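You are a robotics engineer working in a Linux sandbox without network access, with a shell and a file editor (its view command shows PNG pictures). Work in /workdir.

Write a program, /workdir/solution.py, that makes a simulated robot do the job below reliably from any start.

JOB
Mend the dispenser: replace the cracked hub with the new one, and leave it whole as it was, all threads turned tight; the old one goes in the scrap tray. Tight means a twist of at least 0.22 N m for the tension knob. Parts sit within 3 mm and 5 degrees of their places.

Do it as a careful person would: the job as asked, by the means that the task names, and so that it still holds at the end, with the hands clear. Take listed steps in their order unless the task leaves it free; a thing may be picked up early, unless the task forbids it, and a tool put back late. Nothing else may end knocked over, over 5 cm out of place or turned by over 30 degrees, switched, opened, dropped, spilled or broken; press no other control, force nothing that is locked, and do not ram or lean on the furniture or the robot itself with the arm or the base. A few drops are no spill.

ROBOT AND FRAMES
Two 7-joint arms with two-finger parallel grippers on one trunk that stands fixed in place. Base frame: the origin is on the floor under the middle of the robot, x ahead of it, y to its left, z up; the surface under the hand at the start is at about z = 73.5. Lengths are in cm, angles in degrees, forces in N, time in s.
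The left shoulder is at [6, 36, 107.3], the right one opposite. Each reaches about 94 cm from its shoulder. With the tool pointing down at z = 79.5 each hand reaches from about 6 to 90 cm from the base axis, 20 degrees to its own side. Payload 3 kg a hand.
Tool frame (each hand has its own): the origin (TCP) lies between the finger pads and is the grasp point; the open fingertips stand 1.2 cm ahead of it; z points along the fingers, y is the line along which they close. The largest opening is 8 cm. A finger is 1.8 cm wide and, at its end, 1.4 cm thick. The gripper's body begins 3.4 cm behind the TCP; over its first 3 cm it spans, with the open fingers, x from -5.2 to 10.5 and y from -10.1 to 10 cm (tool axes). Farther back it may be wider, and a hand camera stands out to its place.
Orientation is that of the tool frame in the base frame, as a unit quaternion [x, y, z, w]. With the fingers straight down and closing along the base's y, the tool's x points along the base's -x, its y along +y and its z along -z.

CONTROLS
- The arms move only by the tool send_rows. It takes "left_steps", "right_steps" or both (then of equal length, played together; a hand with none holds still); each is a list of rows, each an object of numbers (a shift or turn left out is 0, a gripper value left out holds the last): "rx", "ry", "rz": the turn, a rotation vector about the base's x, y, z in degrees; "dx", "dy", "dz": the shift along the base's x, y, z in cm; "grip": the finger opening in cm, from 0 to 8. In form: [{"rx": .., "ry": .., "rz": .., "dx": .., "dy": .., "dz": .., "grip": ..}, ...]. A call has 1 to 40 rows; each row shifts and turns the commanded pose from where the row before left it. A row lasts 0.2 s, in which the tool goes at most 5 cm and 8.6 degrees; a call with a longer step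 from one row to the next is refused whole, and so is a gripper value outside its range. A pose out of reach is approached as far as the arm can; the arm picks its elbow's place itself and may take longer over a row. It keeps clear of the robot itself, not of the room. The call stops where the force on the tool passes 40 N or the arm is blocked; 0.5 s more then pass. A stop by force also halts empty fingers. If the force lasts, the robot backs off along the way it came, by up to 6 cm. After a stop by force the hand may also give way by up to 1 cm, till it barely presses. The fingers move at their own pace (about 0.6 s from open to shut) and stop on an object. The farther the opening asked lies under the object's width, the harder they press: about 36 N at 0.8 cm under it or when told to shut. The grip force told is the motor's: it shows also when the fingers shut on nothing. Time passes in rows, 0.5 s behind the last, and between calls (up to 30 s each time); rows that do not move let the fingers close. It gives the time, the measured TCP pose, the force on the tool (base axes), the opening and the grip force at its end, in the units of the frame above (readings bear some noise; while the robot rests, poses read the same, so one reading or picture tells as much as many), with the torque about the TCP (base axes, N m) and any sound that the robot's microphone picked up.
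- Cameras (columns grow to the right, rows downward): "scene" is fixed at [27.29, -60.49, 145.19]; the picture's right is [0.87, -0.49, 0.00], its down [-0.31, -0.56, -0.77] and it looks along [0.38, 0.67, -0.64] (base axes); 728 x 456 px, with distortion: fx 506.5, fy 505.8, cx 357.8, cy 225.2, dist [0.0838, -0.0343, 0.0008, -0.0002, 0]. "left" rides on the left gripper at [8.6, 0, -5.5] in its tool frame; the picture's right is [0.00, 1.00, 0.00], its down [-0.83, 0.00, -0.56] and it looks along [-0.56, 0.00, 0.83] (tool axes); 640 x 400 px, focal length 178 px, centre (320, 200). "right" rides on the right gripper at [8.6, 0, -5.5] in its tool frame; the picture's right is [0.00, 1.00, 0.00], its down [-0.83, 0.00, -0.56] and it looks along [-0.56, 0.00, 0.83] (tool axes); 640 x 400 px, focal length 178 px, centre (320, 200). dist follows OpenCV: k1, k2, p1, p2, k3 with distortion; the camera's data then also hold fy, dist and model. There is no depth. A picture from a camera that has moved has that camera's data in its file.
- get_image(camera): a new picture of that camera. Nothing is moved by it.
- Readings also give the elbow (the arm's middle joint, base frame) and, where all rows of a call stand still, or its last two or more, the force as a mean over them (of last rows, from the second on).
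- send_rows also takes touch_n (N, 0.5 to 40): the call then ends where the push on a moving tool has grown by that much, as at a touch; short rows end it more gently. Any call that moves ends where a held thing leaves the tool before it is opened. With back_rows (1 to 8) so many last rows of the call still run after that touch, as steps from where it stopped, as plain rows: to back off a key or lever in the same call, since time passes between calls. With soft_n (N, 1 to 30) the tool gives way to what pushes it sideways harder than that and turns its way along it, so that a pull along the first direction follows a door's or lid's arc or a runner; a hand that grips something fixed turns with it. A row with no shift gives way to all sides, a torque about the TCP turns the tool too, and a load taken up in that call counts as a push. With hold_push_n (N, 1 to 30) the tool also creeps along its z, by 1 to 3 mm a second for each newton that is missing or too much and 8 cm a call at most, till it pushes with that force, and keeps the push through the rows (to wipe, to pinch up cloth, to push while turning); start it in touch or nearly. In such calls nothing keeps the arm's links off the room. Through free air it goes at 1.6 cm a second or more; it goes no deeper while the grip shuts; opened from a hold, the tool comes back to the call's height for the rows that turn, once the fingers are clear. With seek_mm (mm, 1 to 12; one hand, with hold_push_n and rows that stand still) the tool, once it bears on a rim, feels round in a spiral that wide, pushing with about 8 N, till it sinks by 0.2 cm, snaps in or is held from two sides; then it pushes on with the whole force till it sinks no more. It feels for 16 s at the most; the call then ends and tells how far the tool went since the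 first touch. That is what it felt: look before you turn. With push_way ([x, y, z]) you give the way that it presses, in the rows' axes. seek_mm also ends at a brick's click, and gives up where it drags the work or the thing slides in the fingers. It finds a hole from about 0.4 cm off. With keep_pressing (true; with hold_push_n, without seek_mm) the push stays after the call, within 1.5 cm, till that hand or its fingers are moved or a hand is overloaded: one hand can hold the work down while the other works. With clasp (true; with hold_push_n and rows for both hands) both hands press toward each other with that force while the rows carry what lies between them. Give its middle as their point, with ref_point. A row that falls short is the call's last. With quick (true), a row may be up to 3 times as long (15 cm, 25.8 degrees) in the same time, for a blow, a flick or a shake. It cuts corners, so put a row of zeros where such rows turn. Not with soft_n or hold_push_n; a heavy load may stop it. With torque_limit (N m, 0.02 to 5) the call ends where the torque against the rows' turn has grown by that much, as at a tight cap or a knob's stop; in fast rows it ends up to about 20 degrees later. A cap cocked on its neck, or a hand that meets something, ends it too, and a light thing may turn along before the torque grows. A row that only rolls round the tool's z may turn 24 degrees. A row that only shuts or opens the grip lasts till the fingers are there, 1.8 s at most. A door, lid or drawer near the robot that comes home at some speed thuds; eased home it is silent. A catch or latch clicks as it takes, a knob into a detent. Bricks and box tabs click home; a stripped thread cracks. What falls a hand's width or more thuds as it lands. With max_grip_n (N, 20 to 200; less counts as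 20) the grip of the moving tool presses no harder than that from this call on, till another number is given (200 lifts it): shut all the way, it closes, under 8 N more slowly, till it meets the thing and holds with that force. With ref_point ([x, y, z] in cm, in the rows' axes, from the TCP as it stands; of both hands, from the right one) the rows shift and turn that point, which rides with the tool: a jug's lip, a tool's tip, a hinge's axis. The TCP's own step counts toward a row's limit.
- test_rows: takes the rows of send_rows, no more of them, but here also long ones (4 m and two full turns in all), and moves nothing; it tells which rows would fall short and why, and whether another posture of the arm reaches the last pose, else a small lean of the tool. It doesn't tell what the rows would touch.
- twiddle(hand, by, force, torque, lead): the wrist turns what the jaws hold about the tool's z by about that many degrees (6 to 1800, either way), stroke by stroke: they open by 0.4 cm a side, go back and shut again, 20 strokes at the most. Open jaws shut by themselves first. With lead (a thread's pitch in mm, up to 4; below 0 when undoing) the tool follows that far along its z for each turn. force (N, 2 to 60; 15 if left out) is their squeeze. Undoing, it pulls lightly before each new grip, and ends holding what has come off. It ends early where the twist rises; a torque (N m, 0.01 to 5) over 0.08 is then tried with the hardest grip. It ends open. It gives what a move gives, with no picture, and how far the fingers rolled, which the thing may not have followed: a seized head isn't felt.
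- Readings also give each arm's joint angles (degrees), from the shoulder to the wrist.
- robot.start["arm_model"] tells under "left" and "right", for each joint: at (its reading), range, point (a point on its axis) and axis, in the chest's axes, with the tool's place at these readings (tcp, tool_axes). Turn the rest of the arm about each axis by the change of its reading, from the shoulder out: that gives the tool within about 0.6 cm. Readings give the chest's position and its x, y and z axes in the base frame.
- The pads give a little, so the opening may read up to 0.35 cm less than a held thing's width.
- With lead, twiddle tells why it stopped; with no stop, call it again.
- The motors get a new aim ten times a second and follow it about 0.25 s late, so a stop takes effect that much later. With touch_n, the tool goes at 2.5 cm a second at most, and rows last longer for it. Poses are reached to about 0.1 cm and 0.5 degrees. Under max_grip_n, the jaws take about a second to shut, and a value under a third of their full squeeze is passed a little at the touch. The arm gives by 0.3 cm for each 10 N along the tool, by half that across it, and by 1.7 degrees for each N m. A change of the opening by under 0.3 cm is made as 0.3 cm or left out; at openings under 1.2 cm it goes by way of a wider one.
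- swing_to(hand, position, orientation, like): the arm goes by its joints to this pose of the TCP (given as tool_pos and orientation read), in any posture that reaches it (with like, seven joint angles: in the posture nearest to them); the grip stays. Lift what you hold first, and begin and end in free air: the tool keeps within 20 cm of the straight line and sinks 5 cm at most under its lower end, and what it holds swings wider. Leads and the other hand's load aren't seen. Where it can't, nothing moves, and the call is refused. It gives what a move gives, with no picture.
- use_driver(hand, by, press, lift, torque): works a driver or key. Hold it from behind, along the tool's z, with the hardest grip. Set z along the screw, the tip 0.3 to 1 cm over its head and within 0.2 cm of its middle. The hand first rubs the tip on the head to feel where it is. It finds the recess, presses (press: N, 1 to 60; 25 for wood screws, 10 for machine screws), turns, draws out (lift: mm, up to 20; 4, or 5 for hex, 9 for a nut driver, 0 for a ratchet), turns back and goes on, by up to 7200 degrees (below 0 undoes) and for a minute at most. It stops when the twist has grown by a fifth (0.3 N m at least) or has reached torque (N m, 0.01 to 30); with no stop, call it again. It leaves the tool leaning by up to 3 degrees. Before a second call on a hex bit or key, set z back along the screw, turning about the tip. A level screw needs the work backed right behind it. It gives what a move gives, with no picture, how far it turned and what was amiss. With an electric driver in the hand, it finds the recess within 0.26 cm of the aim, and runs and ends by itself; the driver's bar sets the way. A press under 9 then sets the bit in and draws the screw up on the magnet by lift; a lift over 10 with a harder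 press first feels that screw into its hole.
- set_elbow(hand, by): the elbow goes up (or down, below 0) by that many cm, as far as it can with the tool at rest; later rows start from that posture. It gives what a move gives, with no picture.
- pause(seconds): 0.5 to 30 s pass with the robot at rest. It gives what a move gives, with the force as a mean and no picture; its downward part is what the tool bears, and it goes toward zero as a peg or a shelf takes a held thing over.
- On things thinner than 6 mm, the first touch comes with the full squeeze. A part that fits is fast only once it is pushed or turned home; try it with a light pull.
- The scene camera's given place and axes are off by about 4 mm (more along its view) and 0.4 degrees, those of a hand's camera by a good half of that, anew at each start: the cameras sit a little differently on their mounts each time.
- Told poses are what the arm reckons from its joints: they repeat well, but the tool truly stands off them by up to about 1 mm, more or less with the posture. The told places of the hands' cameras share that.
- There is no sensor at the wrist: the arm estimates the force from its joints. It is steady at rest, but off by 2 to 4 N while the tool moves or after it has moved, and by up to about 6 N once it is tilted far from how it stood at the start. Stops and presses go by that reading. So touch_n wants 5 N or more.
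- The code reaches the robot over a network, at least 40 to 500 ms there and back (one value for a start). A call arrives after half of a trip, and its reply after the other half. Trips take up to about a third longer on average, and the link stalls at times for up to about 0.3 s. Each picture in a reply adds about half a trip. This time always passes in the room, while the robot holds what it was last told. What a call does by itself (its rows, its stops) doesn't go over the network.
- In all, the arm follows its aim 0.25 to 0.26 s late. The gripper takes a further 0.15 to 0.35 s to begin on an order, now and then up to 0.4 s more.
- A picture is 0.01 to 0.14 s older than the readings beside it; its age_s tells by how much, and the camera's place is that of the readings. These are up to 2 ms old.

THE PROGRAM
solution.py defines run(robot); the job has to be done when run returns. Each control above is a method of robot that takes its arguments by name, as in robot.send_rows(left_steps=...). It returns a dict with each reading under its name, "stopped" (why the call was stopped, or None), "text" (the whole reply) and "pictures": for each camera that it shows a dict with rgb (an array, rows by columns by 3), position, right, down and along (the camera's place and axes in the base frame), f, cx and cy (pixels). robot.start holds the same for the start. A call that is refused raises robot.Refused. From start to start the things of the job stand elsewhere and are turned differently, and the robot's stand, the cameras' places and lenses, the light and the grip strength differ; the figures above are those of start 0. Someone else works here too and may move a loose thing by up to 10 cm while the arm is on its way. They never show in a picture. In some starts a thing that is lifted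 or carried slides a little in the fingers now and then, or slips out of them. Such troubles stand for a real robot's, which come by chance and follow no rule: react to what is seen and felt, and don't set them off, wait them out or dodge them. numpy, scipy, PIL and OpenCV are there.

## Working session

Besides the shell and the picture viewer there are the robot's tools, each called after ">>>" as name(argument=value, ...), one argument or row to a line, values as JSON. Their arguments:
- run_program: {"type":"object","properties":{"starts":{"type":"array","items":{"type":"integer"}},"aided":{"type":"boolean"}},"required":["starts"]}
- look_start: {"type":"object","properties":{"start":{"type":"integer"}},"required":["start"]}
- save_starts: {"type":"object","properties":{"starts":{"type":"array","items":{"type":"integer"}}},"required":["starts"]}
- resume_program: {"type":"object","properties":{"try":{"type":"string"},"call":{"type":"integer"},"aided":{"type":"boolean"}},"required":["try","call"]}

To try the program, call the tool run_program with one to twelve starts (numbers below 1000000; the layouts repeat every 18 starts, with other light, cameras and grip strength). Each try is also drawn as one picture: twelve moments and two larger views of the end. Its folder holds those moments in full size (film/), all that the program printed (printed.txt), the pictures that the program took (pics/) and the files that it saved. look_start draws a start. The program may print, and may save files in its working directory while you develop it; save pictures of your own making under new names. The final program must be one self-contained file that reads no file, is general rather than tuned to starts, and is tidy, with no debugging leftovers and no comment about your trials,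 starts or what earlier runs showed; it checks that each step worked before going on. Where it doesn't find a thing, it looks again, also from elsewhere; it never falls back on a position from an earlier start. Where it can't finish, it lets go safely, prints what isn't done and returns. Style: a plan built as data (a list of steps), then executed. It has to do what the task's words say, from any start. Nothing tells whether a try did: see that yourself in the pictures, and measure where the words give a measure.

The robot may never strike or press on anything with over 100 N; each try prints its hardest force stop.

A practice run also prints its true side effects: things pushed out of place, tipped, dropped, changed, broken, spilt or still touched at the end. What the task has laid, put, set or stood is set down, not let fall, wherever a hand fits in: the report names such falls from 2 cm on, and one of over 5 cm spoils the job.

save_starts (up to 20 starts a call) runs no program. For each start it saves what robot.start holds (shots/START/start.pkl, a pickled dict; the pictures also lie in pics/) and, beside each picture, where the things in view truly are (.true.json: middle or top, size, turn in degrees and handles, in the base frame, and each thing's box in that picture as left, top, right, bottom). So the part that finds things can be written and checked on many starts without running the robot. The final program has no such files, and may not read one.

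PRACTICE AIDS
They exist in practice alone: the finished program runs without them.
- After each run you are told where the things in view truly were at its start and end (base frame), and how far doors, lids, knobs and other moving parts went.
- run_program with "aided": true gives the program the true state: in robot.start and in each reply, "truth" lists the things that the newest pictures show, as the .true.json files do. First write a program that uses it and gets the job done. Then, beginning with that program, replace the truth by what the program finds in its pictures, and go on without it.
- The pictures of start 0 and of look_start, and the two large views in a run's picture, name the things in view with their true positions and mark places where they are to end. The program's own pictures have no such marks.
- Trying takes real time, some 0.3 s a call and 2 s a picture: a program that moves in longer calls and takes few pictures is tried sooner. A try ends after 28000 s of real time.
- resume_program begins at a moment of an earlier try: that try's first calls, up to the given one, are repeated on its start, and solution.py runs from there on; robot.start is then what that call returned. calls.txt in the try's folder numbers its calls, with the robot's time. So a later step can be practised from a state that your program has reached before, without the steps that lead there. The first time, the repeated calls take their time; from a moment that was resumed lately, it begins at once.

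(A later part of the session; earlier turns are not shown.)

```bash
cd /workdir; ls; wc -l src/*.py; ls runs | tail -8; cat build.sh
```

```text
base0.py
build.sh
collect.py
dev.py
devtail.py
ds.py
e1.py
e2.py
e3.py
e4.py
ed.py
inject.py
lg.sh
mm.py
mont.py
pics
pr.sh
rl.py
runs
shots
solution.py
src
src_v13
src_v17
src_v18
start0
t1.py
t10.py
t11.py
t12.py
t13.py
t14.py
t15.py
t16.py
t17.py
t18.py
t19.py
t2.py
t20.py
t21.py
t22.py
t23.py
t24.py
t25.py
t26.py
t27.py
t28.py
t29.pkl
t29.py
t3.py
t30.py
t4.py
t5.py
t6.py
t7.py
t8.py
t9.py
tmc.py
tplan.py
v
   123 src/10_geom.py
   112 src/20_arm.py
   247 src/30_things.py
   401 src/40_vision.py
   135 src/50_hand.py
   171 src/60_bench.py
   283 src/70_planner.py
   472 src/80_job.py
    50 src/90_run.py
  1994 total
024_start53
024_start54
024_start55
024_start56
025_start46
025_start49
025_start51
025_start55
#!/bin/bash
cd /workdir; cat src/[0-9]*.py > solution.py; [ "$1" = dev ] && cat devtail.py >> solution.py; python3 -c "import ast;ast.parse(open('/workdir/solution.py').read())"; wc -l solution.py
```

```bash
cd /workdir; ./build.sh dev; cat src/10_geom.py src/20_arm.py src/30_things.py
```

```text
2058 solution.py
import copy
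from collections import defaultdict, namedtuple
from contextlib import suppress
from itertools import product

import cv2
import numpy as np
from scipy.spatial.transform import Rotation

UP = np.array([0.0, 0.0, 1.0])
TABLE = 73.5
ROD_TIP = 19.6
HOVER = TABLE + 33


# ---------------------------------------------------------------- geometry

def unit(v):
    v = np.asarray(v, float)
    return v / np.maximum(np.linalg.norm(v, axis=-1, keepdims=True), 1e-9)


def heading(degrees):
    return np.array([np.cos(np.radians(degrees)), np.sin(np.radians(degrees)), 0.0])


def bearing(v):
    return float(np.degrees(np.arctan2(v[1], v[0])))


def wrapped(degrees):
    return (degrees + 180) % 360 - 180


def angle_between(a, b):
    return float(np.degrees(np.arccos(np.clip(unit(a) @ unit(b), -1, 1))))


def ramp(x, low, high):
    return np.clip((x - low) / (high - low), 0, 1)


def turn(vector):
    """Rotation matrix of a rotation vector in radians."""
    return Rotation.from_rotvec(vector).as_matrix()


def turn_between(a, b):
    """The shortest rotation that takes direction a to direction b."""
    return turn(unit(np.cross(a, b)) * np.radians(angle_between(a, b)))


def at_height(p, z):
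    return np.array([p[0], p[1], z], float)


def tool_axes(azimuth, tilt):
    """Jaws level, camera on the azimuth's side, fingers leaning that way by tilt from straight down."""
    ahead, t = heading(azimuth), np.radians(tilt)
    z = ahead * np.sin(t) - UP * np.cos(t)
    x = ahead * np.cos(t) + UP * np.sin(t)
    return np.column_stack([x, np.cross(z, x), z])


class Pose:
    """A position with its axes as columns, or a stack of them."""

    def __init__(self, position, axes):
        self.position, self.axes = np.asarray(position, float), np.asarray(axes, float)

    @staticmethod
    def stack(poses):
        return Pose([p.position for p in poses], [p.axes for p in poses])

    def __getitem__(self, index):
        return Pose(self.position[index], self.axes[index])

    @property
    def azimuth(self):
        return bearing(np.cross(UP, self.axes[:, 1]))

    def shifted(self, shift):
        return Pose(self.position + shift, self.axes)

    def backed(self, by):
        return self.shifted(-by * self.axes[..., 2])

    def raised_to(self, z):
        return self.shifted(np.maximum(z - self.position[..., 2], 0)[..., None] * UP)

    def outer(self, local):
        """A pose given in this frame, in the base frame."""
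        return Pose(self.position + self.axes @ local.position, self.axes @ local.axes)

    def inner(self, pose):
        """A pose given in the base frame, in this frame."""
        return Pose((pose.position - self.position) @ self.axes, self.axes.T @ pose.axes)

    def place(self, spheres):
        """Spheres (x, y, z, radius) given in this frame, in the base frame."""
        centres = spheres[:, :3] @ np.swapaxes(self.axes, -1, -2) + self.position[..., None, :]
        return np.concatenate([centres, np.broadcast_to(spheres[:, 3:], centres.shape[:-1] + (1,))], -1)

    def way_to(self, other):
        """The shift and the rotation vector that lead to another pose."""
        return other.position - self.position, Rotation.from_matrix(other.axes @ np.swapaxes(self.axes, -1, -2)).as_rotvec()

    def distance_to(self, other):
        """How far another pose is, in cm and in degrees."""
        shift, spin = (np.linalg.norm(v, axis=-1) for v in self.way_to(other))
        return shift, np.degrees(spin)

    def towards(self, other, share):
        shift, spin = self.way_to(other)
        return Pose(self.position + shift * share, turn(spin * share) @ self.axes)

    def steps_to(self, other, step, degrees):
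        """Evenly spaced poses up to another one."""
        shift, angle = self.distance_to(other)
        count = int(np.ceil(max(shift.max() / step, angle.max() / degrees, 1)))
        return [self.towards(other, k / count) for k in range(1, count + 1)]


# ---------------------------------------------------------------- model of an arm

def hand_spheres(opening):
    """Spheres (x, y, z, radius) in the tool frame that cover the hand, its camera and the flange."""
    s = [(0, y, -5.5, 2.2) for y in np.linspace(-8.3, 8.3, 9)]
    s += [(0, y, -8.8, 2.8) for y in np.linspace(-7.6, 7.6, 7)]
    s += [(x, y, -3.6, 0.2) for x in (-1.6, 1.6) for y in np.linspace(-9.6, 9.6, 9)]
    s += [(-5.1, y, -4.6, 0.1) for y in (-1.5, 0, 1.5)]
    s += [(x, y, z, 0.7) for x, z in ((-3.2, -5.2), (-4.5, -5.2), (-4.5, -6.4), (-4.5, -7.6)) for y in (-0.9, 0.9)]
    s += [(9.3, 0, -6.7, 1.9), (6.3, 0, -7.9, 0.8), (4, 0, -8.9, 0.8)]
    s += [(0, 0, -14, 5.0)]
    for side in (-1, 1):
        s += [(-1.5, 6 * side, -12.5, 2.4), (1.5, 6 * side, -12.5, 2.4), (0, 9 * side, -10.5, 1.8)]
        s += [(x, side * (opening / 2 + 0.7), 0.5, 0.7) for x in (-0.3, 0.3)] + [(0, side * (opening / 2 + 1.8), -2.2, 1.1)]
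    return np.array(s, float)


def finger_spheres(opening):
    """Spheres in the tool frame that cover the fingers as the hand's own camera sees them."""
    shape = [(x, 0.75, z, 0.75) for x in (-0.4, 0.4) for z in (0.7, -0.3)]
    shape += [(x, y, z, 0.9) for x in (-0.4, 0.5) for y, z in ((1.3, -0.3), (1.8, -1.3), (2.2, -2.2), (2.3, -3.1), (3.0, -3.1))]
    return np.array([(x, side * (opening / 2 + y), z, r) for side in (-1, 1) for x, y, z, r in shape])


class Arm:
    """Kinematics and rough shape of one arm; all methods work on stacks of postures (degrees)."""

    def __init__(self, model, chest, chest_axes):
        frame = np.array(chest_axes, float).T
        self.zero = np.array(model["at"], float)
        self.low, self.high = np.array(model["range"], float).T
        self.points = np.array(model["point"]) @ frame.T + chest
        self.axes = unit(np.array(model["axis"]) @ frame.T)
        self.tcp = frame @ model["tcp"] + chest
        self.tool = Rotation.from_matrix(frame @ np.array(model["tool_axes"]).T).as_matrix()
        self.shoulder = self.points[0]
        self.cross = np.array([np.cross(np.eye(3), a) for a in self.axes])
        self.links, self.spheres = self._cover()

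    def _cover(self):
        shoulder, elbow, wrist = self.points[[1, 3, 4]]
        along = self.axes[4] * np.sign(self.axes[4] @ (wrist - elbow))
        side, down = -np.sign(shoulder[1]) * self.axes[5], self.tool[:, 2]
        out = unit((self.tcp - wrist) - down * (down @ (self.tcp - wrist)))
        cover = [(2, shoulder + (self.points[2] - shoulder) * k, 7.5) for k in (0, 0.35, 0.7)]
        cover += [(3, elbow + self.axes[3] * k, 7.0) for k in (-5, 5)]
        cover += [(4, wrist - along * a + side * b, r) for a, b, r in
                  ((31, 0, 6.5), (23, 0, 6.3), (17, 4.5, 5.5), (11, 8, 4.5), (5.5, 8.5, 4.5), (0, 7.5, 5.4), (0, 3.5, 5.4))]
        cover += [(5, wrist + out * a + down * b, r) for a, b, r in
                  ((0, 0, 5.6), (4.5, 0, 5.6), (8.8, 2, 5.0), (8.8, -3.8, 5.3))]
        return np.array([c[0] for c in cover]), np.array([[*c[1], c[2]] for c in cover])

    def chain(self, q):
        """Rotation and shift of every link against the posture that the model was given in."""
        angle = np.radians(np.atleast_2d(q) - self.zero)[..., None, None]
        each = np.eye(3) + np.sin(angle) * self.cross + (1 - np.cos(angle)) * (self.cross @ self.cross)
        offset = self.points - np.einsum("njab,jb->nja", each, self.points)
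        rot, shift = each.copy(), offset.copy()
        for j in range(1, 7):
            shift[:, j] = shift[:, j - 1] + np.einsum("nab,nb->na", rot[:, j - 1], offset[:, j])
            rot[:, j] = rot[:, j - 1] @ each[:, j]
        return rot, shift

    def pose(self, q):
        rot, shift = self.chain(q)
        return Pose(rot[:, 6] @ self.tcp + shift[:, 6], rot[:, 6] @ self.tool)

    def body(self, q):
        """Spheres that cover the links, shaped (postures, spheres, 4)."""
        rot, shift = self.chain(q)
        centres = np.einsum("nsab,sb->nsa", rot[:, self.links], self.spheres[:, :3]) + shift[:, self.links]
        return np.concatenate([centres, np.broadcast_to(self.spheres[:, 3:], centres.shape[:2] + (1,))], 2)

    def bulk(self, body, poses):
        """Of the spheres of the body those beyond the elbow, with a few large ones for the hand."""
        hand = np.array([(0, -5, -7, 6), (0, 5, -7, 6), (6, 0, -7, 5), (0, 0, -2, 4)], float)
        return np.concatenate([body[:, self.links > 3], poses.place(hand)], 1)

    def column(self):
        """Spheres that cover the column on which the shoulder sits."""
        return np.array([[*(self.shoulder - UP * down), 8.5] for down in (0, 9, 18, 27)])

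    def slack(self, q):
        """Degrees left to the nearest end of a joint's range."""
        return np.minimum(q - self.low, self.high - q).min(-1)

    def solve(self, q, poses, rounds=3, relax=0.0):
        """Least joint motion from q to the poses, and what is left of the way (cm).

        With relax the elbow also drifts to where the joints are furthest from their ends.
        """
        q = np.array(np.atleast_2d(q), float)
        for k in range(rounds + 1):
            rot, shift = self.chain(q)
            tcp = rot[:, 6] @ self.tcp + shift[:, 6]
            way, twist = Pose(tcp, rot[:, 6] @ self.tool).way_to(poses)
            miss = np.concatenate([way, 30 * twist], 1)
            if k == rounds:
                return q, np.linalg.norm(miss, axis=1)
            axis = np.einsum("njab,jb->nja", rot, self.axes)
            point = np.einsum("njab,jb->nja", rot, self.points) + shift
            jac = np.concatenate([np.cross(axis, tcp[:, None] - point), 30 * axis], 2)
            inverse = jac @ np.linalg.inv(jac.transpose(0, 2, 1) @ jac + 0.5 * np.eye(6))
            step = np.einsum("nja,na->nj", inverse, miss)
            if relax and k < rounds - 3:
                off = (2 * q - self.low - self.high) / (self.high - self.low)
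                pull = -relax * (off ** 3 + off * np.array([0.2, 0, 0.7, 0, 0, 0, 0]))
                step += pull - np.einsum("nja,na->nj", inverse, np.einsum("nja,nj->na", jac, pull))
            step /= np.maximum(1, np.abs(step).max(1, keepdims=True) / 0.4)
            q = np.clip(q + np.degrees(step), self.low, self.high)


# ---------------------------------------------------------------- the things

def lathe(*profile):
    """Points on a convex turned piece, from (radius, height) pairs."""
    a = np.linspace(0, 2 * np.pi, 56, endpoint=False)
    return np.vstack([np.column_stack([r * np.cos(a), r * np.sin(a), np.full(a.size, z)]) for r, z in profile])


def six_lobes(*profile):
    """Points on a piece with six rounded corners, from (radius, height) pairs."""
    a = np.radians(np.add.outer(np.arange(0, 360, 60), [-6.7, 0, 6.7]).ravel())
    return np.vstack([np.column_stack([r * np.cos(a), r * np.sin(a), np.full(a.size, z)]) for r, z in profile])


def rounded_box(length, width, height, radius):
    points = lathe((radius, 0), (radius, height))
    points[:, :2] += np.sign(points[:, :2]) * (np.array([length, width]) / 2 - radius)
    return points


class Thing:
    """A thing of known shape. Its origin is the middle of its underside, its z its axis as assembled.

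    pieces: convex point sets that make up what is seen of it; solids: cylinders (radius, bottom, top)
    that contain it; bore: radius of its hole; rests: the tilts at which it can lie on the table;
    spins: for a thing that is not round, the turns about its axis from which to start fitting it.
    place says what bears it: "table", "tray", "rod", "roll" or "hand"; or it is "lost".
    mirages: spots where it seemed to be from afar, but was not.
    """
    PROBES = (0.55, 0.8)  # how far from its middle to its outline its colour is tested

    def __init__(self, name, colour, pieces, solids=(), bore=0.0, rests=(0,), spins=()):
        self.name, self.colour, self.pieces, self.solids = name, colour, pieces, solids
        self.bore, self.rests, self.spins = bore, rests, spins
        self.height = max(p[:, 2].max() for p in pieces)
        self.radius = max(np.hypot(p[:, 0], p[:, 1]).max() for p in pieces)
        self.position, self.axes = None, np.eye(3)
        self.place, self.mirages = "table", []

    @property
    def pose(self):
        return Pose(self.position, self.axes)

    @property
    def axis(self):
        return self.axes[:, 2]

    @property
    def middle(self):
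        return self.point(self.height / 2)

    @property
    def tilt(self):
        return angle_between(self.axis, UP)

    def point(self, height):
        return self.position + self.axis * height

    def at(self, position, axes=None):
        """A copy at another pose."""
        other = copy.copy(self)
        other.position, other.axes = np.array(position, float), self.axes if axes is None else axes
        return other

    def on(self, place):
        """A copy that something else bears."""
        other = copy.copy(self)
        other.place = place
        return other

    def reversed(self):
        """A copy turned end for end."""
        return self.at(self.point(self.height), self.axes * [1, -1, -1])

    def resting(self, middle, tilt=0.0, azimuth=0.0, floor=TABLE):
        """A copy that lies on the floor under middle, its axis leaning by tilt towards azimuth."""
        axes = turn(UP * np.radians(azimuth)) @ turn([0, np.radians(tilt), 0])
        lowest = min((p @ axes[2]).min() for p in self.pieces)
        return self.at(at_height(middle - axes[:, 2] * self.height / 2, floor - lowest), axes)

    def adopt(self, other):
        self.position, self.axes = other.position, Rotation.from_matrix(other.axes).as_matrix()

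    def may_be_at(self, spot, reach):
        """Whether a spot lies within reach of where it was, and is no mirage."""
        near = self.position is None or np.linalg.norm(spot - self.middle) < reach
        return near and all(np.linalg.norm(spot - mirage) > 4 for mirage in self.mirages)

    def surfaces(self):
        return [p @ self.axes.T + self.position for p in self.pieces]

    def blockers(self):
        return self.surfaces()

    def floor(self, point):
        """The height at which something rests that comes down on it at that point."""
        return TABLE

    def distance(self, points):
        """Signed distance of points from it."""
        local = (points - self.position) @ self.axes
        across, along = np.hypot(local[..., 0], local[..., 1]), local[..., 2]
        return np.min([outside(across - r, np.abs(along - (a + b) / 2) - (b - a) / 2) for r, a, b in self.solids], 0)


def outside(*gaps):
    """Signed distance from a solid, from the signed distances to its sides."""
    gaps = np.array(gaps)
    return np.linalg.norm(np.maximum(gaps, 0), axis=0) + np.minimum(gaps.max(0), 0)


# How the jaws take a part: the angle between the fingers and its axis, the height on its axis,
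# how far ahead of the TCP that point lies, and the part's width there.
Grasp = namedtuple("Grasp", "angle height ahead width")


class Part(Thing):
    """A part that goes on the rod.

    seat: height of its underside over the table when fitted; fitting: the grasp that passes along the rod;
    waists: heights and widths at which it is taken when not upright; leans: tilts, besides its rests,
    at which it may be let go, as it then tips to the nearest rest; inspected: whether its rest is known for sure.
    """
    plugged = False

    def __init__(self, *shape, seat, fitting, waists, leans=()):
        super().__init__(*shape)
        self.seat, self.fitting, self.waists, self.leans = seat, fitting, waists, self.rests + leans
        self.place, self.inspected = "rod", False

    def nearest_rest(self, tilt):
        return min(self.rests, key=lambda rest: abs(rest - tilt))

    def spheres(self):
        """Spheres in its own frame that cover it."""
        centres = np.vstack([lathe(*[(radius - 0.4, z) for z in np.linspace(low + 0.4, top - 0.4, int((top - low) / 1.5) + 2)])[::7]
                             for radius, low, top in self.solids])
        return np.column_stack([centres, np.full(len(centres), 0.5)])


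class Plug(Part):
    """The plug, whose cone can't be seen while it sits in the roll."""
    IN_ROLL = 5.6
    PROBES = (0.76, 0.86)  # beyond the bore of the roll, which is as dark as the plug

    def surfaces(self):
        return super().surfaces()[self.place in ("roll", "rod"):]


class Roll(Part):
    """The roll, whose outline takes in the plug while that sits in it."""
    CAP, RIM = lathe((2.8, 7.6), (2.8, 8.6)), lathe((2.7, 7.5), (2.7, 7.6))
    CORE = 2.05
    plug = None

    @property
    def plugged(self):
        return self.plug.place == "roll"

    def rim(self):
        """Its upper end, which the plug covers."""
        return Thing(self.name, "green", [self.RIM], bore=self.CORE).at(self.position, self.axes)

    def is_bare(self, view):
        ring = lathe(((self.CORE + self.radius) / 2, self.height)) @ self.axes.T + self.position
        return view.sample(view.like("green"), view.project(ring)).mean() > 0.35

    def surfaces(self):
        return super().surfaces() + [self.CAP @ self.axes.T + self.position] * self.plugged


class Foot(Thing):
    ROD = lathe(*[(0.5, z) for z in np.linspace(1.2, ROD_TIP, 12)])[::4]

    def blockers(self):
        return self.surfaces() + [self.ROD @ self.axes.T + self.position]

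    def floor(self, point):
        return TABLE + self.height * (np.linalg.norm((point - self.position)[:2]) < self.radius)


class Tray(Thing):
    HALF, FLOOR = np.array([7.0, 6.0]), 0.4

    def distance(self, points):
        """Signed distance of points from its thin walls, less a margin."""
        local = (points - self.position) @ self.axes
        gaps = np.abs(local[..., :2]) - self.HALF
        wall = np.abs(outside(gaps[..., 0], gaps[..., 1]) + 0.2) - 0.2
        return outside(wall, local[..., 2] - self.height) - 0.4

    def holds(self, point):
        return bool(np.all(np.abs((point - self.position) @ self.axes) < [*self.HALF, self.height + 1]))

    def floor(self, point):
        return TABLE + self.FLOOR * self.holds(point)


class Leaflet(Thing):
    """The leaning board. Its origin is the middle of its lower edge and its x points behind it."""
    HALF, LEAN, TOP, DEPTH = 21.0, 14.0, 26.3, 19.3

    def __init__(self):
        board = np.array([[k * self.LEAN, y, k * self.TOP] for k in np.linspace(0, 1, 8)
                          for y in np.linspace(-self.HALF, self.HALF, 10)])
        super().__init__("leaflet", "paper", [board])

    def distance(self, points):
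        x, y, z = np.moveaxis((points - self.position) @ self.axes, -1, 0)
        front = (z * self.LEAN - x * self.TOP) / np.hypot(self.LEAN, self.TOP)
        return outside(np.maximum(np.maximum(front, z - self.TOP), x - self.DEPTH), np.abs(y) - self.HALF)

    def screens(self, eye, points):
        """Whether the board stands between the eye and each of the points."""
        e, p = (eye - self.position) @ self.axes, (points - self.position) @ self.axes
        normal = np.array([-self.TOP, 0, self.LEAN])
        share = (e @ normal) / ((e - p) @ normal + 1e-9)
        hit = e + (p - e) * share[:, None]
        return (share > 0) & (share < 1) & (np.abs(hit[:, 1]) < self.HALF + 1) & (hit[:, 2] > -1) & (hit[:, 2] < self.TOP + 1)


def make_things():
    hub = [lathe((3, 0), (3, 1)), lathe((1.8, 1), (1.8, 2.2), (1.53, 3))], [(3, 0, 1), (1.8, 1, 3)], 0.58, (0, 125, 180)
    hub_handling = dict(seat=1.7, fitting=Grasp(67, 2.55, 0.45, 3.55), waists=[(0.5, 5.95), (2.4, 3.55)], leans=(9, 26, 42, 55, 105))
    knob_head = np.vstack([six_lobes((1.95, 1.1), (2.19, 1.33), (2.19, 2.44)), lathe((1.81, 2.72))])
    things = [
        Leaflet(),
        Foot("foot", "blue", [lathe((6.5, 0), (6.5, 1.0), (6.35, 1.2))], [(6.5, 0, 1.2), (0.5, 0, ROD_TIP)]),
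        Tray("tray", "black", [rounded_box(14, 12, 3.5, 1.2)], spins=(0,)),
        Part("new hub", "orange", *hub, **hub_handling),
        Part("cracked hub", "grey", *hub, **hub_handling),
        Roll("roll", "film", [lathe((2.7, 0), (2.7, 7.6))], [(2.7, 0, 7.6)], 0.0, (0, 90),
             seat=2.7, fitting=Grasp(78, 6.4, 0.3, 5.3), waists=[(height, 5.3) for height in (1.3, 4.8, 6.3)]),
        Plug("plug", "dark", [lathe((1.53, 0), (1.8, 0.8), (1.8, 2)), lathe((2.8, 2), (2.8, 3))],
             [(1.8, 0, 2), (2.8, 2, 3)], 0.58, (0, 58, 180),
             seat=8.3, fitting=Grasp(67, 2.7, 0.45, 5.55), waists=[(0.5, 3.55), (2.5, 5.55)], leans=(10, 22, 76, 95)),
        Part("grip", "yellow", [lathe((1.7, 0), (1.7, 7.5))], [(1.7, 0, 7.5)], 0.68, (0, 90),
             seat=11.3, fitting=Grasp(0, 6.2, 0, 3.35), waists=[(height, 3.35) for height in (1.1, 4.8, 6.4)]),
        Part("knob", "red", [lathe((1.17, 0), (1.17, 1.1)), knob_head],
             [(1.2, 0, 1.1), (2.2, 1.1, 2.7)], 0.0, (0, 47, 90, 180), (0, 20, 40),
             seat=18.8, fitting=Grasp(0, 2.3, 0, 4.1), waists=[(1.75, 4.1)], leans=(8, 18, 102)),
    ]
    things = {t.name: t for t in things}
    things["new hub"].place, things["plug"].place, things["roll"].plug = "table", "roll", things["plug"]
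    return things
```

>>> run_program(
  starts=[57,58,59,60,61,62,63,64,65,66,67,68],
  aided=true,
)

```text
start 57: the program ran to its end; ended at 675 s after 224 calls; force stops 0; side effects: none; picture: runs/026_start57/film.png
truly, at the start (base frame, cm): dispenser foot middle [73.9, 25.3, 83.3], turned -88.0 degrees; hub middle [61.1, 11.5, 75.0], turned 118.0 degrees; green film roll middle [73.9, 25.3, 80.0], turned -88.0 degrees; black roll plug middle [73.9, 25.3, 83.3], turned -88.0 degrees; dispenser grip middle [73.9, 25.3, 88.5], turned -88.0 degrees; tension knob middle [73.9, 25.3, 93.6], turned -88.0 degrees; cracked hub middle [73.9, 25.3, 76.7], turned -88.0 degrees; scrap top [71.0, -16.0, 73.9], turned -90.0 degrees; scrap tray middle [71.0, -16.0, 75.2], turned -90.0 degrees
truly, at the end (base frame, cm): dispenser foot middle [73.9, 25.2, 83.3], turned -89.0 degrees; hub middle [73.8, 25.2, 76.7], turned 122.0 degrees; green film roll middle [73.8, 25.1, 80.0], turned -15.0 degrees; black roll plug middle [73.9, 25.2, 83.3], turned 14.0 degrees; dispenser grip middle [73.9, 25.2, 88.5], turned -43.0 degrees; tension knob middle [73.9, 25.2, 93.6], turned 147.0 degrees; cracked hub middle [71.0, -16.0, 75.4], turned -88.0 degrees; scrap top [71.0, -16.0, 73.9], turned -90.0 degrees

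start 58: the program ran to its end; ended at 726 s after 219 calls; force stops 0; side effects: none; picture: runs/026_start58/film.png
truly, at the start (base frame, cm): dispenser foot middle [55.7, 17.2, 83.3], turned -76.0 degrees; hub middle [72.7, 7.3, 75.0], turned -127.0 degrees; green film roll middle [55.7, 17.2, 80.0], turned -76.0 degrees; black roll plug middle [55.7, 17.2, 83.3], turned -76.0 degrees; dispenser grip middle [55.7, 17.2, 88.5], turned -76.0 degrees; tension knob middle [55.7, 17.2, 93.6], turned -76.0 degrees; cracked hub middle [55.7, 17.2, 76.7], turned -76.0 degrees; scrap top [58.8, -5.5, 73.9], turned 167.0 degrees; scrap tray middle [58.8, -5.5, 75.2], turned 167.0 degrees
truly, at the end (base frame, cm): dispenser foot middle [55.6, 17.3, 83.3], turned -71.0 degrees; hub middle [55.7, 17.3, 76.7], turned 178.0 degrees; green film roll middle [55.7, 17.3, 80.0], turned -52.0 degrees; black roll plug middle [55.7, 17.3, 83.3], turned -8.0 degrees; dispenser grip middle [55.6, 17.2, 88.5], turned 19.0 degrees; tension knob middle [55.6, 17.2, 93.6], turned -23.0 degrees; cracked hub middle [59.0, -5.2, 75.4], turned -74.0 degrees; scrap top [58.8, -5.5, 73.9], turned 167.0 degrees

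start 59: the program ran to its end; ended at 792 s after 241 calls; force stops 0; side effects: none; picture: runs/026_start59/film.png
truly, at the start (base frame, cm): dispenser foot middle [80.2, 32.2, 83.3], turned -134.0 degrees; hub middle [79.5, 13.2, 75.0], turned 175.0 degrees; green film roll middle [80.2, 32.2, 80.0], turned -134.0 degrees; black roll plug middle [80.2, 32.2, 83.3], turned -134.0 degrees; dispenser grip middle [80.2, 32.2, 88.5], turned -134.0 degrees; tension knob middle [80.2, 32.2, 93.6], turned -134.0 degrees; cracked hub middle [80.2, 32.2, 76.7], turned -134.0 degrees; scrap top [85.7, -7.2, 73.9], turned 62.0 degrees
truly, at the end (base frame, cm): dispenser foot middle [80.2, 32.1, 83.3], turned -137.0 degrees; hub middle [80.2, 32.2, 76.7], turned -173.0 degrees; green film roll middle [80.2, 32.3, 80.0], turned -132.0 degrees; black roll plug middle [80.2, 32.2, 83.3], turned -91.0 degrees; dispenser grip middle [80.1, 32.1, 88.5], turned -28.0 degrees; tension knob middle [80.2, 32.1, 93.6], turned 100.0 degrees; cracked hub middle [86.3, -7.1, 75.4], turned -160.0 degrees; scrap top [85.7, -7.2, 73.9], turned 62.0 degrees

start 60: the program ran to its end; ended at 702 s after 239 calls; force stops 0; side effects: none; picture: runs/026_start60/film.png
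truly, at the start (base frame, cm): dispenser foot middle [72.2, 19.6, 83.3], turned -145.0 degrees; hub middle [75.6, -0.4, 75.0], turned -158.0 degrees; green film roll middle [72.2, 19.6, 80.0], turned -145.0 degrees; black roll plug middle [72.2, 19.6, 83.3], turned -145.0 degrees; dispenser grip middle [72.2, 19.6, 88.5], turned -145.0 degrees; tension knob middle [72.2, 19.6, 93.6], turned -145.0 degrees; cracked hub middle [72.2, 19.6, 76.7], turned -145.0 degrees; scrap top [66.0, -16.0, 73.9], turned -90.0 degrees; scrap tray middle [66.0, -16.0, 75.2], turned -90.0 degrees
truly, at the end (base frame, cm): dispenser foot middle [72.7, 19.6, 83.3], turned -148.0 degrees; hub middle [72.7, 19.6, 76.7], turned -132.0 degrees; green film roll middle [72.7, 19.5, 80.0], turned -142.0 degrees; black roll plug middle [72.6, 19.6, 83.3], turned -119.0 degrees; dispenser grip middle [72.7, 19.6, 88.5], turned -116.0 degrees; tension knob middle [72.7, 19.6, 93.6], turned -98.0 degrees; cracked hub middle [65.5, -15.8, 75.4], turned -146.0 degrees; scrap top [66.0, -16.0, 73.9], turned -90.0 degrees

start 61: the program ran to its end; ended at 727 s after 220 calls; force stops 0; side effects: none; picture: runs/026_start61/film.png
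truly, at the start (base frame, cm): dispenser foot middle [64.2, 13.0, 83.3], turned -104.0 degrees; hub middle [79.3, 23.0, 75.0], turned 151.0 degrees; green film roll middle [64.2, 13.0, 80.0], turned -104.0 degrees; black roll plug middle [64.2, 13.0, 83.3], turned -104.0 degrees; dispenser grip middle [64.2, 13.0, 88.5], turned -104.0 degrees; tension knob middle [64.2, 13.0, 93.6], turned -104.0 degrees; cracked hub middle [64.2, 13.0, 76.7], turned -104.0 degrees; scrap top [66.0, -11.0, 73.9], turned -90.0 degrees; scrap tray middle [66.0, -11.0, 75.2], turned -90.0 degrees
truly, at the end (base frame, cm): dispenser foot middle [64.2, 12.9, 83.3], turned -105.0 degrees; hub middle [64.3, 12.9, 76.7], turned 118.0 degrees; green film roll middle [64.3, 12.8, 80.0], turned -160.0 degrees; black roll plug middle [64.2, 12.9, 83.3], turned -119.0 degrees; dispenser grip middle [64.2, 13.0, 88.5], turned -10.0 degrees; tension knob middle [64.2, 12.9, 93.6], turned -52.0 degrees; cracked hub middle [65.9, -10.8, 75.4], turned -102.0 degrees; scrap top [66.0, -11.0, 73.9], turned -90.0 degrees

start 62: the program ran to its end; ended at 712 s after 239 calls; force stops 0; side effects: none; picture: runs/026_start62/film.png
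truly, at the start (base frame, cm): dispenser foot middle [68.7, 19.6, 83.3], turned -71.0 degrees; hub middle [79.2, -0.1, 75.0], turned 38.0 degrees; green film roll middle [68.7, 19.6, 80.0], turned -71.0 degrees; black roll plug middle [68.7, 19.6, 83.3], turned -71.0 degrees; dispenser grip middle [68.7, 19.6, 88.5], turned -71.0 degrees; tension knob middle [68.7, 19.6, 93.6], turned -71.0 degrees; cracked hub middle [68.7, 19.6, 76.7], turned -71.0 degrees; scrap top [71.0, -16.0, 73.9], turned -90.0 degrees; scrap tray middle [71.0, -16.0, 75.2], turned -90.0 degrees
truly, at the end (base frame, cm): dispenser foot middle [68.6, 19.6, 83.3], turned -73.0 degrees; hub middle [68.5, 19.6, 76.7], turned 96.0 degrees; green film roll middle [68.6, 19.5, 80.0], turned -68.0 degrees; black roll plug middle [68.6, 19.5, 83.3], turned -27.0 degrees; dispenser grip middle [68.6, 19.5, 88.5], turned 34.0 degrees; tension knob middle [68.6, 19.6, 93.6], turned 166.0 degrees; cracked hub middle [70.9, -16.4, 75.4], turned -70.0 degrees; scrap top [71.0, -16.0, 73.9], turned -90.0 degrees

start 63: the program ran to its end; ended at 709 s after 239 calls; force stops 0; side effects: none; picture: runs/026_start63/film.png
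truly, at the start (base frame, cm): dispenser foot middle [69.6, 21.2, 83.3], turned -121.0 degrees; hub middle [78.0, 6.6, 75.0], turned -13.0 degrees; green film roll middle [69.6, 21.2, 80.0], turned -121.0 degrees; black roll plug middle [69.6, 21.2, 83.3], turned -121.0 degrees; dispenser grip middle [69.6, 21.2, 88.5], turned -121.0 degrees; tension knob middle [69.6, 21.2, 93.6], turned -121.0 degrees; cracked hub middle [69.6, 21.2, 76.7], turned -121.0 degrees; scrap top [66.0, -11.0, 73.9], turned -90.0 degrees; scrap tray middle [66.0, -11.0, 75.2], turned -90.0 degrees
truly, at the end (base frame, cm): dispenser foot middle [69.5, 21.3, 83.3], turned -125.0 degrees; hub middle [69.6, 21.3, 76.7], turned 14.0 degrees; green film roll middle [69.6, 21.3, 80.0], turned -120.0 degrees; black roll plug middle [69.6, 21.3, 83.3], turned -79.0 degrees; dispenser grip middle [69.6, 21.3, 88.5], turned -18.0 degrees; tension knob middle [69.5, 21.3, 93.6], turned 111.0 degrees; cracked hub middle [66.1, -10.7, 75.4], turned -125.0 degrees; scrap top [66.0, -11.0, 73.9], turned -90.0 degrees

start 64: the program ran to its end; ended at 830 s after 291 calls; force stops 0; side effects: none; picture: runs/026_start64/film.png
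truly, at the start (base frame, cm): dispenser foot middle [60.4, 8.1, 83.3], turned -114.0 degrees; hub middle [68.7, -7.6, 75.0], turned 84.0 degrees; green film roll middle [60.4, 8.1, 80.0], turned -114.0 degrees; black roll plug middle [60.4, 8.1, 83.3], turned -114.0 degrees; dispenser grip middle [60.4, 8.1, 88.5], turned -114.0 degrees; tension knob middle [60.3, 8.1, 93.6], turned -114.0 degrees; cracked hub middle [60.4, 8.1, 76.7], turned -114.0 degrees; scrap top [56.0, -26.0, 73.9], turned -90.0 degrees; scrap tray middle [56.0, -26.0, 75.2], turned -90.0 degrees
truly, at the end (base frame, cm): dispenser foot middle [60.3, 8.0, 83.3], turned -115.0 degrees; hub middle [60.3, 8.0, 76.7], turned 7.0 degrees; green film roll middle [60.4, 8.0, 80.0], turned -137.0 degrees; black roll plug middle [60.4, 8.0, 83.3], turned -95.0 degrees; dispenser grip middle [60.3, 8.0, 88.5], turned -20.0 degrees; tension knob middle [60.3, 8.0, 93.6], turned 54.0 degrees; cracked hub middle [56.0, -26.1, 75.4], turned -146.0 degrees; scrap top [56.0, -26.0, 73.9], turned -90.0 degrees
The new hub has been moved.
While trying to check the cameras: things were moved while the cameras were being checked.
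The new hub has been moved.
While trying to undo the knob and put it aside: things are no longer where the move was planned for.
While trying to lift off the grip: the grip has slipped out of the jaws.
While trying to fit the new hub: the left arm does not find the new hub where it was.

start 65: the program ran to its end; ended at 819 s after 277 calls; force stops 0; side effects: none; picture: runs/026_start65/film.png
truly, at the start (base frame, cm): dispenser foot middle [69.2, 10.0, 83.3], turned -72.0 degrees; hub middle [79.7, -6.5, 75.0], turned -38.0 degrees; green film roll middle [69.2, 10.0, 80.0], turned -72.0 degrees; black roll plug middle [69.2, 10.0, 83.3], turned -72.0 degrees; dispenser grip middle [69.2, 10.0, 88.5], turned -72.0 degrees; tension knob middle [69.2, 10.0, 93.6], turned -72.0 degrees; cracked hub middle [69.2, 10.0, 76.7], turned -72.0 degrees; scrap top [66.0, -16.0, 73.9], turned -90.0 degrees; scrap tray middle [66.0, -16.0, 75.2], turned -90.0 degrees
truly, at the end (base frame, cm): dispenser foot middle [69.2, 10.0, 83.3], turned -73.0 degrees; hub middle [69.3, 10.0, 76.7], turned 59.0 degrees; green film roll middle [69.3, 9.9, 80.0], turned -63.0 degrees; black roll plug middle [69.2, 10.0, 83.3], turned -28.0 degrees; dispenser grip middle [69.2, 10.0, 88.5], turned 23.0 degrees; tension knob middle [69.2, 10.0, 93.6], turned -11.0 degrees; cracked hub middle [65.8, -16.5, 75.4], turned -95.0 degrees; scrap top [66.0, -16.0, 73.9], turned -90.0 degrees
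While trying to put the cracked hub in the scrap tray: the cracked hub has slipped out of the jaws.
While trying to fit the new hub: the right arm does not find the new hub where it was.

start 66: the program ran to its end; ended at 1078 s after 400 calls; force stops 0; side effects: none; picture: runs/026_start66/film.png
truly, at the start (base frame, cm): dispenser foot middle [64.2, 8.3, 83.3], turned -99.0 degrees; hub middle [85.5, 19.0, 75.0], turned 138.0 degrees; green film roll middle [64.2, 8.3, 80.0], turned -99.0 degrees; black roll plug middle [64.2, 8.3, 83.3], turned -99.0 degrees; dispenser grip middle [64.2, 8.3, 88.5], turned -99.0 degrees; tension knob middle [64.2, 8.3, 93.6], turned -99.0 degrees; cracked hub middle [64.2, 8.3, 76.7], turned -99.0 degrees; scrap top [66.0, -16.0, 73.9], turned -90.0 degrees; scrap tray middle [66.0, -16.0, 75.2], turned -90.0 degrees
truly, at the end (base frame, cm): dispenser foot middle [64.2, 8.3, 83.3], turned -105.0 degrees; hub middle [64.1, 8.3, 76.7], turned 101.0 degrees; green film roll middle [64.1, 8.2, 80.0], turned -3.0 degrees; black roll plug middle [64.1, 8.3, 83.3], turned 89.0 degrees; dispenser grip middle [64.2, 8.3, 88.5], turned -10.0 degrees; tension knob middle [64.2, 8.3, 93.6], turned -41.0 degrees; cracked hub middle [66.2, -16.1, 75.4], turned -134.0 degrees; scrap top [66.0, -16.0, 73.9], turned -90.0 degrees
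While trying to lift off the roll with its plug: the roll has slid in the jaws.
While trying to put the cracked hub in the scrap tray: the cracked hub has slipped out of the jaws.
While trying to fit the roll: the roll has slipped out of the jaws.
While trying to fit the roll: the roll has slipped out of the jaws.
While trying to fit the plug: the plug did not stay where it was put.
While trying to fit the plug: the left arm does not find the plug where it was.

start 67: the program ran to its end; ended at 765 s after 258 calls; force stops 0; side effects: none; picture: runs/026_start67/film.png
truly, at the start (base frame, cm): dispenser foot middle [67.2, -1.6, 83.3], turned -73.0 degrees; hub middle [87.1, -10.4, 75.0], turned -88.0 degrees; green film roll middle [67.2, -1.6, 80.0], turned -73.0 degrees; black roll plug middle [67.2, -1.6, 83.3], turned -73.0 degrees; dispenser grip middle [67.2, -1.6, 88.5], turned -73.0 degrees; tension knob middle [67.2, -1.6, 93.6], turned -73.0 degrees; cracked hub middle [67.2, -1.6, 76.7], turned -73.0 degrees; scrap top [71.0, -26.0, 73.9], turned -90.0 degrees; scrap tray middle [71.0, -26.0, 75.2], turned -90.0 degrees
truly, at the end (base frame, cm): dispenser foot middle [67.2, -1.5, 83.3], turned -74.0 degrees; hub middle [67.2, -1.5, 76.7], turned -90.0 degrees; green film roll middle [67.3, -1.5, 80.0], turned -93.0 degrees; black roll plug middle [67.2, -1.5, 83.3], turned -57.0 degrees; dispenser grip middle [67.2, -1.5, 88.5], turned 133.0 degrees; tension knob middle [67.2, -1.5, 93.6], turned 170.0 degrees; cracked hub middle [70.8, -25.9, 75.4], turned -72.0 degrees; scrap top [71.0, -26.0, 73.9], turned -90.0 degrees
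While trying to fit the new hub: the right arm does not find the new hub where it was.

start 68: the program ran to its end; ended at 755 s after 220 calls; force stops 0; side effects: none; picture: runs/026_start68/film.png
truly, at the start (base frame, cm): dispenser foot middle [72.4, 30.4, 83.3], turned -51.0 degrees; hub middle [69.0, 12.0, 75.0], turned 29.0 degrees; green film roll middle [72.4, 30.4, 80.0], turned -51.0 degrees; black roll plug middle [72.4, 30.4, 83.3], turned -51.0 degrees; dispenser grip middle [72.4, 30.4, 88.5], turned -51.0 degrees; tension knob middle [72.4, 30.4, 93.6], turned -51.0 degrees; cracked hub middle [72.4, 30.4, 76.7], turned -51.0 degrees; scrap top [71.0, -6.0, 73.9], turned -90.0 degrees; scrap tray middle [71.0, -6.0, 75.2], turned -90.0 degrees
truly, at the end (base frame, cm): dispenser foot middle [72.4, 30.4, 83.3], turned -49.0 degrees; hub middle [72.4, 30.3, 76.7], turned 1.0 degrees; green film roll middle [72.4, 30.3, 80.0], turned 62.0 degrees; black roll plug middle [72.4, 30.3, 83.3], turned 105.0 degrees; dispenser grip middle [72.4, 30.4, 88.5], turned 59.0 degrees; tension knob middle [72.4, 30.4, 93.6], turned -169.0 degrees; cracked hub middle [70.9, -6.0, 75.4], turned -52.0 degrees; scrap top [71.0, -6.0, 73.9], turned -90.0 degrees
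```

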